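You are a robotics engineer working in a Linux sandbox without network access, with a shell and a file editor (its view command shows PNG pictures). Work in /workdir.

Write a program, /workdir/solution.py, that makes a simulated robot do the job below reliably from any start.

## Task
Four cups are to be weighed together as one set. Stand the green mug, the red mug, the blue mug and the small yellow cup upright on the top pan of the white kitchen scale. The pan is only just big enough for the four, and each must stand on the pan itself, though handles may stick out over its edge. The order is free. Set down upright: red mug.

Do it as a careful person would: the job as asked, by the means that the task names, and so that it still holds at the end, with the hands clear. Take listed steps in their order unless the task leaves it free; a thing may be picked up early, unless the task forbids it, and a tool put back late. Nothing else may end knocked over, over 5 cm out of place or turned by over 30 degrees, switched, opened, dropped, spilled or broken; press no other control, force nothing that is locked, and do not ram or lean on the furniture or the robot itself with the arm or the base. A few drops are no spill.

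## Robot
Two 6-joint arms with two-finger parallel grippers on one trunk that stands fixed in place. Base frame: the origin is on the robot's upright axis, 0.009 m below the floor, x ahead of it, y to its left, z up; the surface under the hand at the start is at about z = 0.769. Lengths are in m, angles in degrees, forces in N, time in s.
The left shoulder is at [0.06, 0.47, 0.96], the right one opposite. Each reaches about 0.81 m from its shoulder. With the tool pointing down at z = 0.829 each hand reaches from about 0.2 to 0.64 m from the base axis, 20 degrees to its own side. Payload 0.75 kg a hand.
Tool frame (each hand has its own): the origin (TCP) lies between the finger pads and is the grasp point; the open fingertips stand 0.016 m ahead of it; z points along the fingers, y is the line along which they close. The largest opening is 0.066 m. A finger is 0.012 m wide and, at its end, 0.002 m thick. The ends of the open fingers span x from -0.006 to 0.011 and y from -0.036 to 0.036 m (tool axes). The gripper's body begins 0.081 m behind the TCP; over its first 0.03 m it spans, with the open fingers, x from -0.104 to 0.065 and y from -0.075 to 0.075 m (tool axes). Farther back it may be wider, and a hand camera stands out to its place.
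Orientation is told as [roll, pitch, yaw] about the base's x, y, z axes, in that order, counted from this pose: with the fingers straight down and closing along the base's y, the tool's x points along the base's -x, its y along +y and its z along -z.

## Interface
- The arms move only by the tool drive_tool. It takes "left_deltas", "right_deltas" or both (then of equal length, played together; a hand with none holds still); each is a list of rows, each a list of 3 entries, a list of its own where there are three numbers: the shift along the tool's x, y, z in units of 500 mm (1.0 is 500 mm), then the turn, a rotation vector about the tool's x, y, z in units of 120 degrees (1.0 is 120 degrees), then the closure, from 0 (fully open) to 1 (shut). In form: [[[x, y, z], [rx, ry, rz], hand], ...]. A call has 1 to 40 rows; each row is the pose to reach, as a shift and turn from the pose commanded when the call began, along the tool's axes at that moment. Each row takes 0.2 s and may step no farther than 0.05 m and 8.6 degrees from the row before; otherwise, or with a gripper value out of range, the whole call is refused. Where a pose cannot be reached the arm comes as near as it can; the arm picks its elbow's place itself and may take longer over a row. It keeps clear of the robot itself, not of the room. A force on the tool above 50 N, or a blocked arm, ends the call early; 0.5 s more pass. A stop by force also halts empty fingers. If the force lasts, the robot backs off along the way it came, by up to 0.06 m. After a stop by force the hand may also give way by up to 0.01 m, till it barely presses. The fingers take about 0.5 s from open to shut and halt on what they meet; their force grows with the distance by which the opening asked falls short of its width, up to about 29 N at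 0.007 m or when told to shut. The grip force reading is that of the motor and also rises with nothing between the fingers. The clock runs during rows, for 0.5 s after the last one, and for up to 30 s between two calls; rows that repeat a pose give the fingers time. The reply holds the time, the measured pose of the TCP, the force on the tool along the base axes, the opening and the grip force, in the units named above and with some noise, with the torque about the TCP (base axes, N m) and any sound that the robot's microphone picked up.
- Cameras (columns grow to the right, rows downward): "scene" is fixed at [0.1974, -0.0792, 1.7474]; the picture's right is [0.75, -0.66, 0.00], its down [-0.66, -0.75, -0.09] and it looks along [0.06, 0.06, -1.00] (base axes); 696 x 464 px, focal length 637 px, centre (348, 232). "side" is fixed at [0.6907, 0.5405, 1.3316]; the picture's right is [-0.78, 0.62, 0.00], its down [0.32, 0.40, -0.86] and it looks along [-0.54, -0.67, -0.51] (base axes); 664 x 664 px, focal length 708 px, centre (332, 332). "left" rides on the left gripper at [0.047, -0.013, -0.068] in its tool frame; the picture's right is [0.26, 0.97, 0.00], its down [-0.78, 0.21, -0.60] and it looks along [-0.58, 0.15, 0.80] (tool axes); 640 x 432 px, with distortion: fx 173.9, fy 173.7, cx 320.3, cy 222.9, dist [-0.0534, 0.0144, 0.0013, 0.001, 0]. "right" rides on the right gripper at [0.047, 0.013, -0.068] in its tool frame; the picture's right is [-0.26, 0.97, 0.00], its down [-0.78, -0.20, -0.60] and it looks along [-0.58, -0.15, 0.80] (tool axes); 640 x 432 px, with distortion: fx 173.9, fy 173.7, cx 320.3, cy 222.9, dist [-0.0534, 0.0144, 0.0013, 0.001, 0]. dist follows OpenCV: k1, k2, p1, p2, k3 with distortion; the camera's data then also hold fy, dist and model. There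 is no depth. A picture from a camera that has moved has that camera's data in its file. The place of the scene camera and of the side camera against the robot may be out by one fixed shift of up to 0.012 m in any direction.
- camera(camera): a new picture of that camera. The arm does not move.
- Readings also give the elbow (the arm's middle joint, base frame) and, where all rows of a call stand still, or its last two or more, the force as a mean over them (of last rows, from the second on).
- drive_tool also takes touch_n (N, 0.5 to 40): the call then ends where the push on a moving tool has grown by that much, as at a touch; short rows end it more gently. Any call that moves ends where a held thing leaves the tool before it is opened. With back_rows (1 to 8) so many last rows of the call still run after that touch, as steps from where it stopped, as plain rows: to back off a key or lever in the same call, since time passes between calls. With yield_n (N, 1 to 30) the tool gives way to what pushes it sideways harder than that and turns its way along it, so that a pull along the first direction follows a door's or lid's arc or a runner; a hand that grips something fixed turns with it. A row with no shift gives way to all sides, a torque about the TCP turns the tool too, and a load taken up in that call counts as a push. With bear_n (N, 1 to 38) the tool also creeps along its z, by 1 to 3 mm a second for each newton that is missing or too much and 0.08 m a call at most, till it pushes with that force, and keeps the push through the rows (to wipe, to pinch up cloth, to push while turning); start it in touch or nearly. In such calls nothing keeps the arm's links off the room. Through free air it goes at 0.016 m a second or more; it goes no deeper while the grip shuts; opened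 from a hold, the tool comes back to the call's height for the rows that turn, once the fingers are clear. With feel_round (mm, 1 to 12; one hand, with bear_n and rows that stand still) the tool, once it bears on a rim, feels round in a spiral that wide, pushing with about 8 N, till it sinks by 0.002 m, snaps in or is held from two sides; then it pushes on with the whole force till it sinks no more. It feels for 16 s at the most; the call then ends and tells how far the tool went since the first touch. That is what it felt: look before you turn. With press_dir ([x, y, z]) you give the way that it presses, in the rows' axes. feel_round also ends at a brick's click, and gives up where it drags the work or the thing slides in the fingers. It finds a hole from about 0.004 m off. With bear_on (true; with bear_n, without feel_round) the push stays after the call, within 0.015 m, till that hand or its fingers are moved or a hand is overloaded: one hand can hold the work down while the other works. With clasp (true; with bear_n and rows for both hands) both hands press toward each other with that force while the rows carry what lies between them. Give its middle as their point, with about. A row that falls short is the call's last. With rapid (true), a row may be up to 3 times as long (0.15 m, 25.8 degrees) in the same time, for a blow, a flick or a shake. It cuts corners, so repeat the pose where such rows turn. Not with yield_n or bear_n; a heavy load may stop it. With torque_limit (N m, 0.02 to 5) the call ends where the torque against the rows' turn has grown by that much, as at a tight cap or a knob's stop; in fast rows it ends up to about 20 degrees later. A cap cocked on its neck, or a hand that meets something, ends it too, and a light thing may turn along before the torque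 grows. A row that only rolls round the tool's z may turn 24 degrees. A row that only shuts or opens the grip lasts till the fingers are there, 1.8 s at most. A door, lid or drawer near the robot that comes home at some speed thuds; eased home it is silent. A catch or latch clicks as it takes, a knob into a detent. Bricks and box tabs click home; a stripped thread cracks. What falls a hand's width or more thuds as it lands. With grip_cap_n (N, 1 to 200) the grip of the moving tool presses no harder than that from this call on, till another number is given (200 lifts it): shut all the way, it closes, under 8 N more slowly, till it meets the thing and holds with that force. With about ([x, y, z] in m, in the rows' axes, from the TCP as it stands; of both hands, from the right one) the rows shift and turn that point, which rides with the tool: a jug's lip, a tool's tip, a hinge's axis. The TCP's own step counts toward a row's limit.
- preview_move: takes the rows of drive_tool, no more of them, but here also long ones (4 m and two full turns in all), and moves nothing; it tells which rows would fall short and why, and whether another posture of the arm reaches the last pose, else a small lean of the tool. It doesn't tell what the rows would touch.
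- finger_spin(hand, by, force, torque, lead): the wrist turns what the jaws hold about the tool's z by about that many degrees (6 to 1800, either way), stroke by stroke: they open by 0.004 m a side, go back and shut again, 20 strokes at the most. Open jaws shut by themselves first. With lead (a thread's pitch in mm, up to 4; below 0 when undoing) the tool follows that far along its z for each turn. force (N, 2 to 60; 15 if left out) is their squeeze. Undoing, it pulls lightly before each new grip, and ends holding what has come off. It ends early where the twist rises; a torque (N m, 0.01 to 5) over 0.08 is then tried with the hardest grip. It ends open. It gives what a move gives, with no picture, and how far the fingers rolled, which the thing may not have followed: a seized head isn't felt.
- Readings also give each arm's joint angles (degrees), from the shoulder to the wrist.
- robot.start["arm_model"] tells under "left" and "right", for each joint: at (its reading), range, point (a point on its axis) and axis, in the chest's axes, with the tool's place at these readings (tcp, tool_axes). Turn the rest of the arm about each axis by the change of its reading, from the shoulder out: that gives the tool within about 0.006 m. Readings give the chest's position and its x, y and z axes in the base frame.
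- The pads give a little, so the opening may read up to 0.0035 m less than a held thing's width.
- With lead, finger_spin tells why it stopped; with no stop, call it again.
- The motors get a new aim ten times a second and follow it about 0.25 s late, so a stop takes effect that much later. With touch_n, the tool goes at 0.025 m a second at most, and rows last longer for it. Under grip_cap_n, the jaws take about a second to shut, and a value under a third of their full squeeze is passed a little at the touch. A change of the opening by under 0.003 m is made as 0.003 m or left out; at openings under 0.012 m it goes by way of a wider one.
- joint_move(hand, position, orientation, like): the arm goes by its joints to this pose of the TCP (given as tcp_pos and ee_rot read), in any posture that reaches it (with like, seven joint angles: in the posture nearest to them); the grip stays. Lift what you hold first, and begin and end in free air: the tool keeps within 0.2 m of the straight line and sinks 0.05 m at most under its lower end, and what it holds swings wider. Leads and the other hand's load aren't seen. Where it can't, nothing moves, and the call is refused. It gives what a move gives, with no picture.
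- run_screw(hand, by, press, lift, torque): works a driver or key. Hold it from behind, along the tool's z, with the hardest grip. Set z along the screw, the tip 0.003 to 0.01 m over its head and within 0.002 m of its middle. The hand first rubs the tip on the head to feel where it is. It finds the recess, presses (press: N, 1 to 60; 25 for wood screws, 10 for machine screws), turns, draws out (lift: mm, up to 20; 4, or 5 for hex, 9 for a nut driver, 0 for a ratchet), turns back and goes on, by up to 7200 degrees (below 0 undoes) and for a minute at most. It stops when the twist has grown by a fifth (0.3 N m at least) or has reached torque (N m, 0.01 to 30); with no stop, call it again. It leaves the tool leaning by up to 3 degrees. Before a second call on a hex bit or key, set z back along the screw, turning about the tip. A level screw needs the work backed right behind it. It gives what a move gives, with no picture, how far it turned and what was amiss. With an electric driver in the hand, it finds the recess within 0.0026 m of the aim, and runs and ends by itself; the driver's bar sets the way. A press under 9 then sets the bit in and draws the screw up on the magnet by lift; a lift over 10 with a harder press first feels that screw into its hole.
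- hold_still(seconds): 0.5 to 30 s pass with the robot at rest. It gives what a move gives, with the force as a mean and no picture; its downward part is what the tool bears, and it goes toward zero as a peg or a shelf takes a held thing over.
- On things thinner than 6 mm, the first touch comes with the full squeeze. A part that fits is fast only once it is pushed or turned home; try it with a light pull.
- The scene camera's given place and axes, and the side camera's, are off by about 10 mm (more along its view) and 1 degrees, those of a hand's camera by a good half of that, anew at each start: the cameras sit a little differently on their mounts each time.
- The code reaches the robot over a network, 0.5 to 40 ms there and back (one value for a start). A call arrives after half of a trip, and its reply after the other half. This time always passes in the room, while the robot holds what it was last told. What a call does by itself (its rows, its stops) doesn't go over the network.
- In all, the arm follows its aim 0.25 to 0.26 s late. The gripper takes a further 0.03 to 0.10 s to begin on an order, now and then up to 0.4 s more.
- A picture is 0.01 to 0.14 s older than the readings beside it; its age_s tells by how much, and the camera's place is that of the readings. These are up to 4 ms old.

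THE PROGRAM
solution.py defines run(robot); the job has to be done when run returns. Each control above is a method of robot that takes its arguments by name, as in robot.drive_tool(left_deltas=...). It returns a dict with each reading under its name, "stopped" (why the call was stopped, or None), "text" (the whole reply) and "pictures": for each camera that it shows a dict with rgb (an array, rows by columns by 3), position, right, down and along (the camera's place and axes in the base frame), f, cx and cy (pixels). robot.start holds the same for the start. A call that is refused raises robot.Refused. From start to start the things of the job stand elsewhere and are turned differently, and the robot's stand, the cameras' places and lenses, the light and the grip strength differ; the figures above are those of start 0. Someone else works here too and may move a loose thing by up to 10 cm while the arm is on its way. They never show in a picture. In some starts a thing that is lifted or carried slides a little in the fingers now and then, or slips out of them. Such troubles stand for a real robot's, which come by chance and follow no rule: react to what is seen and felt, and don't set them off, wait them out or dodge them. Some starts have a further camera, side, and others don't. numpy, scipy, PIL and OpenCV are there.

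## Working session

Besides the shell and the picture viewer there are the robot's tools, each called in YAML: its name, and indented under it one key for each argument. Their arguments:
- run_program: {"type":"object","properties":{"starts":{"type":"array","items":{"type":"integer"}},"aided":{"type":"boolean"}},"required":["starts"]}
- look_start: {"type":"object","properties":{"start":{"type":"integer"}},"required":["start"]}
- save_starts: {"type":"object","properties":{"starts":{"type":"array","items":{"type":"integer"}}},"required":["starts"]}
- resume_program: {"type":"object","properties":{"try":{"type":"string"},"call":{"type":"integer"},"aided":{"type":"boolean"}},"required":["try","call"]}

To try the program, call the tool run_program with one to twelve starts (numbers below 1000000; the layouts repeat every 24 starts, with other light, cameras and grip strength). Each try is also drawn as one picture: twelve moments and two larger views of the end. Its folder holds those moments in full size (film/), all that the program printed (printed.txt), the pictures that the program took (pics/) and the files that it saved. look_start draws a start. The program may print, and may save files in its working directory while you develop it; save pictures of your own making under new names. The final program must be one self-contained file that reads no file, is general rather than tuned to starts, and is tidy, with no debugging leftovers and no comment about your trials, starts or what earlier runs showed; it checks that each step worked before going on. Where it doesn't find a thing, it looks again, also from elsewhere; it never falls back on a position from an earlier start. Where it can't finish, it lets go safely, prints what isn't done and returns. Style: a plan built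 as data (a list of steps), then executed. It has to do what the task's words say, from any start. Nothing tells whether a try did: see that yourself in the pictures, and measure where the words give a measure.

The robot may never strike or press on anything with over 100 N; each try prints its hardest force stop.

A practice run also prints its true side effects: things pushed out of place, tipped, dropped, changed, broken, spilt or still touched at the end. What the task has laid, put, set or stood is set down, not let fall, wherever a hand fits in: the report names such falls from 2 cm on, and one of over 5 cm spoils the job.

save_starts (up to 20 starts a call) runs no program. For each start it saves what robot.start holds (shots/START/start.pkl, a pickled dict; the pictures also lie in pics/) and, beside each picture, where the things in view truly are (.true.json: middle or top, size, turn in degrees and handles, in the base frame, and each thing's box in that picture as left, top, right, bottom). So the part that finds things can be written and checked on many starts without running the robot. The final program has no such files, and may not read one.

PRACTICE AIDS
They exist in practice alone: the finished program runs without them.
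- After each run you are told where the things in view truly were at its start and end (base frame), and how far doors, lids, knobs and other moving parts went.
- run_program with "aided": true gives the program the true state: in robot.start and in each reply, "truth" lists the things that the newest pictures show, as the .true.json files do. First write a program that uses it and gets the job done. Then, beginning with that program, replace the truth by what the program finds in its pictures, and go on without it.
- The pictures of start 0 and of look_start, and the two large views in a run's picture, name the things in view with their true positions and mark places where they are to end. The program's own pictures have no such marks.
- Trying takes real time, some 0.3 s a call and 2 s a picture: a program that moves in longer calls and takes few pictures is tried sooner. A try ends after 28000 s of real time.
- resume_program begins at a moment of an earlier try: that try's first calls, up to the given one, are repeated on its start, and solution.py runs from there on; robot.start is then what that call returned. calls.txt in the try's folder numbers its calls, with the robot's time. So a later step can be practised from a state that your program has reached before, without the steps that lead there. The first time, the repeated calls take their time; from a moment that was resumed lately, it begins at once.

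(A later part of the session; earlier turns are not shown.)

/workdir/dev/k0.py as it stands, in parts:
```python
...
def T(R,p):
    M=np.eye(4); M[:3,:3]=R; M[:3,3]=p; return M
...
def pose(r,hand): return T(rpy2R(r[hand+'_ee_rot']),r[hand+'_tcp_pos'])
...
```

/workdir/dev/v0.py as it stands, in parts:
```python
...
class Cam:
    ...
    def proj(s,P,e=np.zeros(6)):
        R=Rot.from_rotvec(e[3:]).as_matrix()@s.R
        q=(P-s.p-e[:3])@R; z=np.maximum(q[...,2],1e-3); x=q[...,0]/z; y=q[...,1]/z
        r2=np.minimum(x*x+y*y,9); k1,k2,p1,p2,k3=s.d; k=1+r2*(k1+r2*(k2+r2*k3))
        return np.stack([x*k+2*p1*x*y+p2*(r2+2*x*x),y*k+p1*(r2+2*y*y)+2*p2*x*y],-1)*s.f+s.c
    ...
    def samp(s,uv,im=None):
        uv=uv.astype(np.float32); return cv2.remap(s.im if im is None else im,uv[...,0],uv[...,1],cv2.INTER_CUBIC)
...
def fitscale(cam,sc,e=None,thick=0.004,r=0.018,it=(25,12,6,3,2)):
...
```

View /workdir/dev/p.png

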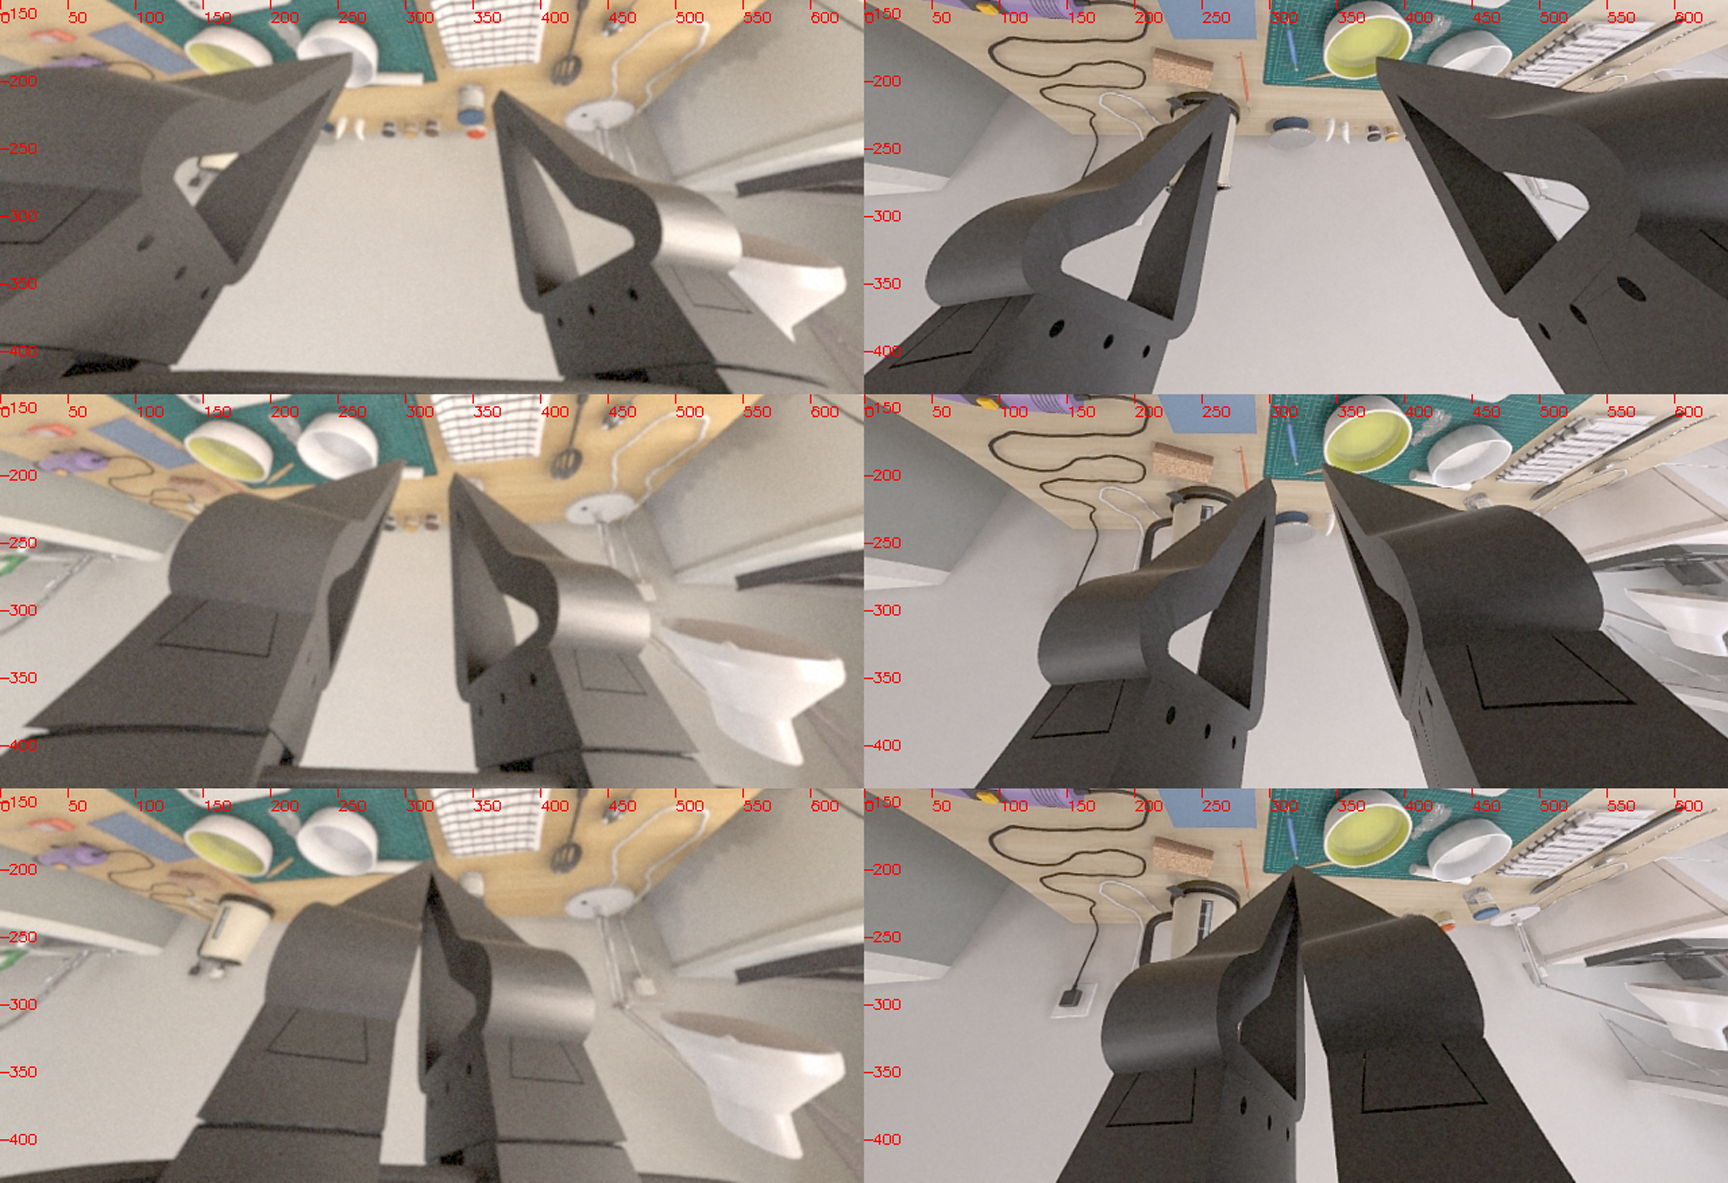

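```bash
cd /workdir; cat > dev/a6.py <<'E'
import sys; sys.path.insert(0,'/workdir/dev')
from v0 import *
def toolcam(p,M):
    c=Cam(p); c.R=M[:3,:3].T@c.R; c.p=M[:3,:3].T@(c.p-M[:3,3]); return c
log=pickle.load(open('/workdir/runs/006_start12/log.pkl','rb'))
e=[e for e in log if e['tag']=='finger' and e['hand']=='right'][0]
c=toolcam(e['pic'],pose(e['read'],'right')); print(c.p,c.R.T)
op=[.066,.022,0]
obs={'apex':[(-1,0,1222,94),(-1,1,1269,479),(1,0,1377,58),(1,1,1324,464),(1,2,1296,866)],
'corner':[(-1,0,1188,330),(-1,1,1259,720),(-1,2,1305,1112),(1,0,1503,314),(1,1,1408,718)],
'base':[(-1,0,1031,294),(-1,1,1148,680),(-1,2,1228,1073),(1,0,1633,232),(1,1,1418,640),(1,2,1330,1054)],
'baseout':[(-1,0,937,304),(-1,1,1050,685),(-1,2,1112,1075),(1,1,1602,630),(1,2,1483,1037)],
'knee':[(-1,0,1118,183),(-1,1,1190,572),(-1,2,1253,958),(1,1,1372,535),(1,2,1308,946)],
'kneeout':[(-1,0,1075,184),(-1,1,1150,574),(-1,2,1200,962),(1,1,1436,513),(1,2,1385,920)],
'bulgeout':[(-1,0,926,278),(-1,1,1038,655),(-1,2,1101,1043),(1,1,1603,600),(1,2,1484,1010)]}
for k,o in obs.items():
    def f(P):
        return np.concatenate([c.proj(np.array([P[0],s*(op[r]/2+P[1])+P[3],P[2]]))-[x/1.35-640,y/1.35+140-292*r] for s,r,x,y in o])
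    s=least_squares(f,[0,0,0,0.],x_scale=.01); print(k,s.x*1000,abs(s.fun).max().round(1))
E
python3 dev/a6.py
```

```text
[ 0.0475  0.0135 -0.0673] [[-0.2563  0.9666  0.0004]
 [-0.7761 -0.2056 -0.5962]
 [-0.5762 -0.1531  0.8028]]
apex [ 2.2566  0.6236 19.5795  1.3414] 1.0
corner [-30.0404   7.4529 -53.3711   1.9477] 3.3
base [ 14.7525   7.3495 -55.7464   1.472 ] 7.5
baseout [ 16.6183  24.1353 -56.431    2.2663] 2.4
knee [ 14.6281   6.4235 -36.4681   1.3132] 6.6
kneeout [ 14.6647  19.6095 -34.3179   1.8054] 4.3
bulgeout [ 19.9252  24.6036 -54.4344   2.2486] 5.6
```

```bash
mkdir -p /workdir/src; cd /workdir/src; cat > 10_geom.py <<'E'
import itertools
from dataclasses import dataclass, field

import cv2
import numpy as np

DEG = np.pi / 180
HANDS = ("left", "right")


class Trouble(Exception):
    """A step did not work out; the message says why."""


# ----------------------------------------------------------------------------------------------
# Geometry
# ----------------------------------------------------------------------------------------------

def rot_x(a):
    c, s = np.cos(a), np.sin(a)
    return np.array([[1, 0, 0], [0, c, -s], [0, s, c]])


def rot_y(a):
    c, s = np.cos(a), np.sin(a)
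    return np.array([[c, 0, s], [0, 1, 0], [-s, 0, c]])


def rot_z(a):
    c, s = np.cos(a), np.sin(a)
    return np.array([[c, -s, 0], [s, c, 0], [0, 0, 1]])


def rot_of(vector):
    return cv2.Rodrigues(np.array(vector, float))[0]


def vector_of(rot):
    """Rotation vector of a rotation matrix."""
    skew = np.array([rot[2, 1] - rot[1, 2], rot[0, 2] - rot[2, 0], rot[1, 0] - rot[0, 1]]) / 2
    sine, cosine = np.linalg.norm(skew), (np.trace(rot) - 1) / 2
    if cosine < -0.9:
        return cv2.Rodrigues(np.array(rot, float))[0].ravel()
    return skew * np.arctan2(sine, cosine) / max(sine, 1e-12)


def frame(rot=np.eye(3), at=(0, 0, 0)):
    pose = np.eye(4)
    pose[:3, :3], pose[:3, 3] = rot, at
    return pose


def flat_frame(x, y, z, yaw):
    return frame(rot_z(yaw), (x, y, z))


def nudge(six):
    """Pose made of a shift and a rotation vector."""
    return frame(rot_of(six[3:]), six[:3])


def inverse(pose):
    return frame(pose[:3, :3].T, -pose[:3, :3].T @ pose[:3, 3])


def apply(pose, points):
    return np.asarray(points) @ pose[:3, :3].T + pose[:3, 3]


def raised(pose, dz):
    return frame(at=(0, 0, dz)) @ pose


def blend(a, b, share):
    turn = vector_of(b[:3, :3] @ a[:3, :3].T)
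    return frame(rot_of(share * turn) @ a[:3, :3], a[:3, 3] + share * (b[:3, 3] - a[:3, 3]))


def yaw_of(pose):
    return np.arctan2(pose[1, 0] - pose[0, 1], pose[0, 0] + pose[1, 1])


def tilt_of(pose):
    return np.arccos(np.clip(pose[2, 2], -1, 1))


def wrap(angle):
    return (angle + np.pi) % (2 * np.pi) - np.pi


def unit(v):
    return v / np.maximum(np.linalg.norm(v, axis=-1, keepdims=True), 1e-12)


def spokes(angles):
    """Level unit vectors at these azimuths."""
    return np.stack([np.cos(angles), np.sin(angles), np.zeros_like(angles)], -1)


def around(count):
    return np.arange(count) * 2 * np.pi / count


UP = np.array([0.0, 0.0, 1.0])
FINGERS_DOWN = np.diag([-1.0, 1.0, -1.0])

E
cat > 20_kin.py <<'E'
# ----------------------------------------------------------------------------------------------
# The arms. Joints are counted as [swing, shoulder, elbow, roll, wrist, spin], alike for both.
# ----------------------------------------------------------------------------------------------

SHOULDER = {"left": np.array([0.06, 0.47, 0.96]), "right": np.array([0.06, -0.47, 0.96])}
UPPER_ARM, UPPER_ARM_BEND = np.hypot(0.3, 0.06), np.arctan2(0.06, 0.3)
FOREARM, HAND_LENGTH = 0.3, 0.2
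JOINT_LOW = np.array([-170, -95, 22, -80, 15, -168]) * DEG
JOINT_HIGH = np.array([170, 66, 160, 80, 121, 168]) * DEG
FULL_OPENING = 0.066


def tool_pose(hand, q):
    rot = rot_z(q[0]) @ rot_y(q[1] + UPPER_ARM_BEND)
    at = SHOULDER[hand] + UPPER_ARM * rot[:, 2]
    rot = rot @ rot_y(q[2] - UPPER_ARM_BEND)
    at = at + FOREARM * rot[:, 2]
    rot = rot @ rot_z(q[3]) @ rot_y(q[4]) @ rot_z(q[5])
    return frame(rot, at + HAND_LENGTH * rot[:, 2])


def joints_for(hand, pose):
    """Joint angles for a tool pose or a stack of them. Out of reach, the elbow comes out straight."""
    wrist = pose[..., :3, 3] - HAND_LENGTH * pose[..., :3, 2] - SHOULDER[hand]
    swing = np.arctan2(wrist[..., 1], wrist[..., 0])
    out = np.hypot(wrist[..., 0], wrist[..., 1])
    span = (wrist ** 2).sum(-1) - UPPER_ARM ** 2 - FOREARM ** 2
    bend = np.arccos(np.clip(span / (2 * UPPER_ARM * FOREARM), -1, 1))
    upper = np.arctan2(out, wrist[..., 2]) - np.arctan2(FOREARM * np.sin(bend), UPPER_ARM + FOREARM * np.cos(bend))
    ahead, aside = spokes(swing), spokes(swing + np.pi / 2)
    sine, cosine = np.sin(upper + bend)[..., None], np.cos(upper + bend)[..., None]
    rot = np.stack([cosine * ahead - sine * UP, aside, sine * ahead + cosine * UP], -2) @ pose[..., :3, :3]
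    return np.stack([swing, upper - UPPER_ARM_BEND, bend + UPPER_ARM_BEND,
                     np.arctan2(rot[..., 1, 2], rot[..., 0, 2]), np.arccos(np.clip(rot[..., 2, 2], -1, 1)),
                     np.arctan2(rot[..., 2, 1], -rot[..., 2, 0])], -1)


def joint_room(q):
    """Least distance of any joint from its limits; below zero the pose is out of reach."""
    return np.minimum(q - JOINT_LOW, JOINT_HIGH - q).min(-1)


def read_pose(reply, hand):
    roll, pitch, yaw = np.array(reply[hand + "_ee_rot"]) * DEG
    return frame(rot_z(yaw) @ rot_y(pitch) @ rot_x(roll) @ FINGERS_DOWN, reply[hand + "_tcp_pos"])

E
cat > /workdir/dev/ld.py <<'E'
import glob, pickle, json, os, sys, time
def load(upto='99',g=None):
    g={'__name__':'ld'} if g is None else g
    for f in sorted(glob.glob('/workdir/src/[0-9]*.py')):
        if os.path.basename(f)[:2]<=upto: exec(compile(open(f).read(),f,'exec'),g)
    return g
def truth(s):
    th={}
    for f in glob.glob(f'/workdir/shots/{s}/pics/*.true.json'):
        for t in json.load(open(f))['things']: th[(t['name'],tuple(t.get('centre',t.get('top'))))]=t
    return list(th.values())
def layout(tr):
    """true places from a truth list (red/green told apart by side of the scale, at the start)"""
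    import numpy as np
    out={}
    for t in tr:
        n=t['name']
        if n=='kitchen scale pan':
            a=np.radians(t['yaw']); out['scale']=np.array([t['top'][0]+0.018*np.sin(a),t['top'][1]-0.018*np.cos(a),a]); out['table']=t['top'][2]-0.021
    for t in tr:
        n=t['name']
        if n=='kitchen scale': out['scale']=np.array([*t['centre'][:2],np.radians(t['yaw'])])
    sc=out['scale']; c,s=np.cos(sc[2]),np.sin(sc[2])
    out['mat']=np.array([sc[0]+.135*c-.01*s,sc[1]+.135*s+.01*c,sc[2]])
    for t in tr:
        n=t['name']
        if n=='weighing cup': out['yellow']=np.array([*t['centre'][:2],0.])
        if 'mug' in n:
            a=np.radians(t['yaw']); p=np.array(t['centre'][:2])-0.019*np.array([np.cos(a),np.sin(a)])
            k='blue' if n!='mug' else 'green' if (p-sc[:2])@[-s,c]>0 else 'red'
            out[k]=np.array([*p,a])
    return out
E
cat > /workdir/dev/a7.py <<'E'
import sys; sys.path.insert(0,'/workdir/dev')
from ld import *; load('20',globals())
np.set_printoptions(linewidth=200,precision=2,suppress=True)
from v0 import Cam, fitscale
# colour statistics per class from side/scene pictures, via the true boxes and hue clustering
rows={k:[] for k in ['red','green','blue','yellow','mat','wood','plate']}
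for s in range(40):
    d=pickle.load(open(f'/workdir/shots/{s}/start.pkl','rb')); L=layout(truth(s)); z=L['table']
    c=Cam(d['pictures']['side'])
    sc=dict(centre=L['scale'],yaw=L['scale'][2]/DEG,foot_top_z=[0,z+.021])
    e,m,ok=fitscale(c,sc,it=(30,15,6,3))
    if m>0.4 or ok<0.6: continue
    S=flat_frame(*L['scale'][:2],z,L['scale'][2])
    pts={'mat':apply(S,[[x,y,.003] for x in(-.03,0,.03) for y in(-.2,-.17,.17,.2)]),'wood':apply(S,[[-.105,y,0] for y in np.linspace(-.35,.35,20)]),'plate':apply(S,[[x,y,.021] for x in(-.03,0,.03) for y in(-.03,0,.03)])}
    for k in ['red','green','blue','yellow']:
        p=np.array([*L[k][:2],z]); a=np.arctan2(*(c.p-p)[1::-1])
        pts[k]=np.array([p+spokes(a+b)*(.039 if k!='yellow' else .032)+[0,0,h*(1 if k!='yellow' else .5)] for b in(-.7,0,.7) for h in(.03,.05,.07)])
    for k,P in pts.items():
        uv=c.proj(P,e); ok=(uv>3).all(1)&(uv<np.array(c.im.shape[1::-1])-3).all(1)
        if ok.sum()>4: rows[k].append(np.median(c.samp(uv[None,ok])[0],0))
for k,v in rows.items():
    v=np.array(v); n=v/v.sum(1,keepdims=True); hsv=cv2.cvtColor(v[None].astype(np.float32)/255,cv2.COLOR_RGB2HSV)[0]
    if k=='red': hsv[:,0]=(hsv[:,0]+180)%360-180
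    print(k,len(v),np.median(v,0),'\n   H',np.sort(hsv[:,0]).round().astype(int),'\n   S',np.sort(hsv[:,1]*100).round().astype(int))
E
python3 /workdir/dev/a7.py
```

```text
red 40 [115.7023  24.0858  16.7585] 
   H [-8 -7 -7 -5 -3 -2 -2 -2 -1  0  2  3  3  3  4  4  4  4  4  5  5  5  5  5  5  6  6  6  7  7  8  8  8  8  8 11 12 12 13 18] 
   S [ 68  72  73  74  75  75  78  79  80  82  82  83  83  83  84  84  85  85  85  85  86  88  88  89  90  91  91  91  92  92  92  93  94  94  95  96  96  98  98 100]
green 40 [38.5172 73.9048 30.4988] 
   H [ 89  92  93  94  97  98  98  99  99  99 102 102 102 102 102 104 105 105 106 109 111 112 112 112 112 114 114 114 115 115 115 115 116 117 117 119 120 121 122 122] 
   S [45 48 50 51 52 52 52 53 53 53 54 55 56 56 57 57 58 58 58 58 58 58 59 60 60 60 60 60 61 62 62 63 63 64 64 65 67 68 68 69]
blue 40 [ 34.5286  60.7216 105.9449] 
   H [210 211 212 213 213 215 215 216 216 216 216 217 217 218 218 218 218 218 218 220 220 220 220 220 220 221 221 221 222 222 223 224 224 224 225 225 226 227 228 229] 
   S [36 47 51 55 57 61 62 62 62 63 63 64 64 64 64 65 65 66 66 66 67 67 67 68 68 69 70 70 70 71 71 73 74 74 74 75 76 77 77 78]
yellow 40 [131.0377  97.5413  33.7745] 
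   H [ 19  26  33  34  34  35  35  37  37  37  37  38  39  39  39  39  39  39  39  40  40  40  40  41  41  41  41  42  43  44  44  45  45  48  48  48  48  51  52 355] 
   S [10 13 15 27 61 62 64 65 65 65 66 66 68 68 70 70 70 70 71 72 72 72 73 74 75 76 78 79 79 79 80 80 80 81 82 83 84 86 88 88]
mat 40 [29.0507 70.784  65.7841] 
   H [153 155 155 156 157 157 157 158 161 162 163 164 164 164 164 165 165 166 167 167 168 171 171 171 172 174 174 174 175 175 177 179 179 179 179 179 181 181 182 186] 
   S [19 37 39 41 47 49 51 52 53 53 55 55 56 56 56 57 59 59 60 61 61 62 63 63 64 64 64 65 66 66 66 66 66 69 70 70 71 71 72 73]
wood 40 [171.7538 137.9891 103.2672] 
   H [  7   9  16  18  21  22  23  23  24  25  26  28  29  29  32  32  34  34  35  35  36  37  37  37  39  39  41  42  44  45  46  46  48  50  50  51  51  53  54 351] 
   S [15 23 27 27 27 28 29 30 30 31 32 32 34 34 36 37 37 37 38 38 38 38 39 40 41 41 41 42 42 43 44 46 48 49 49 50 52 52 55 56]
plate 40 [224.7713 222.2946 215.3493] 
   H [ 11  12  21  22  23  32  35  45  46  47  51  56  60  60  63  66  71  73  88  90  97 106 110 111 119 139 161 179 180 185 201 272 277 297 315 318 340 341 347 357] 
   S [ 0  0  1  2  2  2  2  3  4  4  4  4  4  5  5  5  5  6  6  6  7  7  7  7  7  8  8  9  9  9  9 10 10 10 11 11 13 13 14 16]
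```

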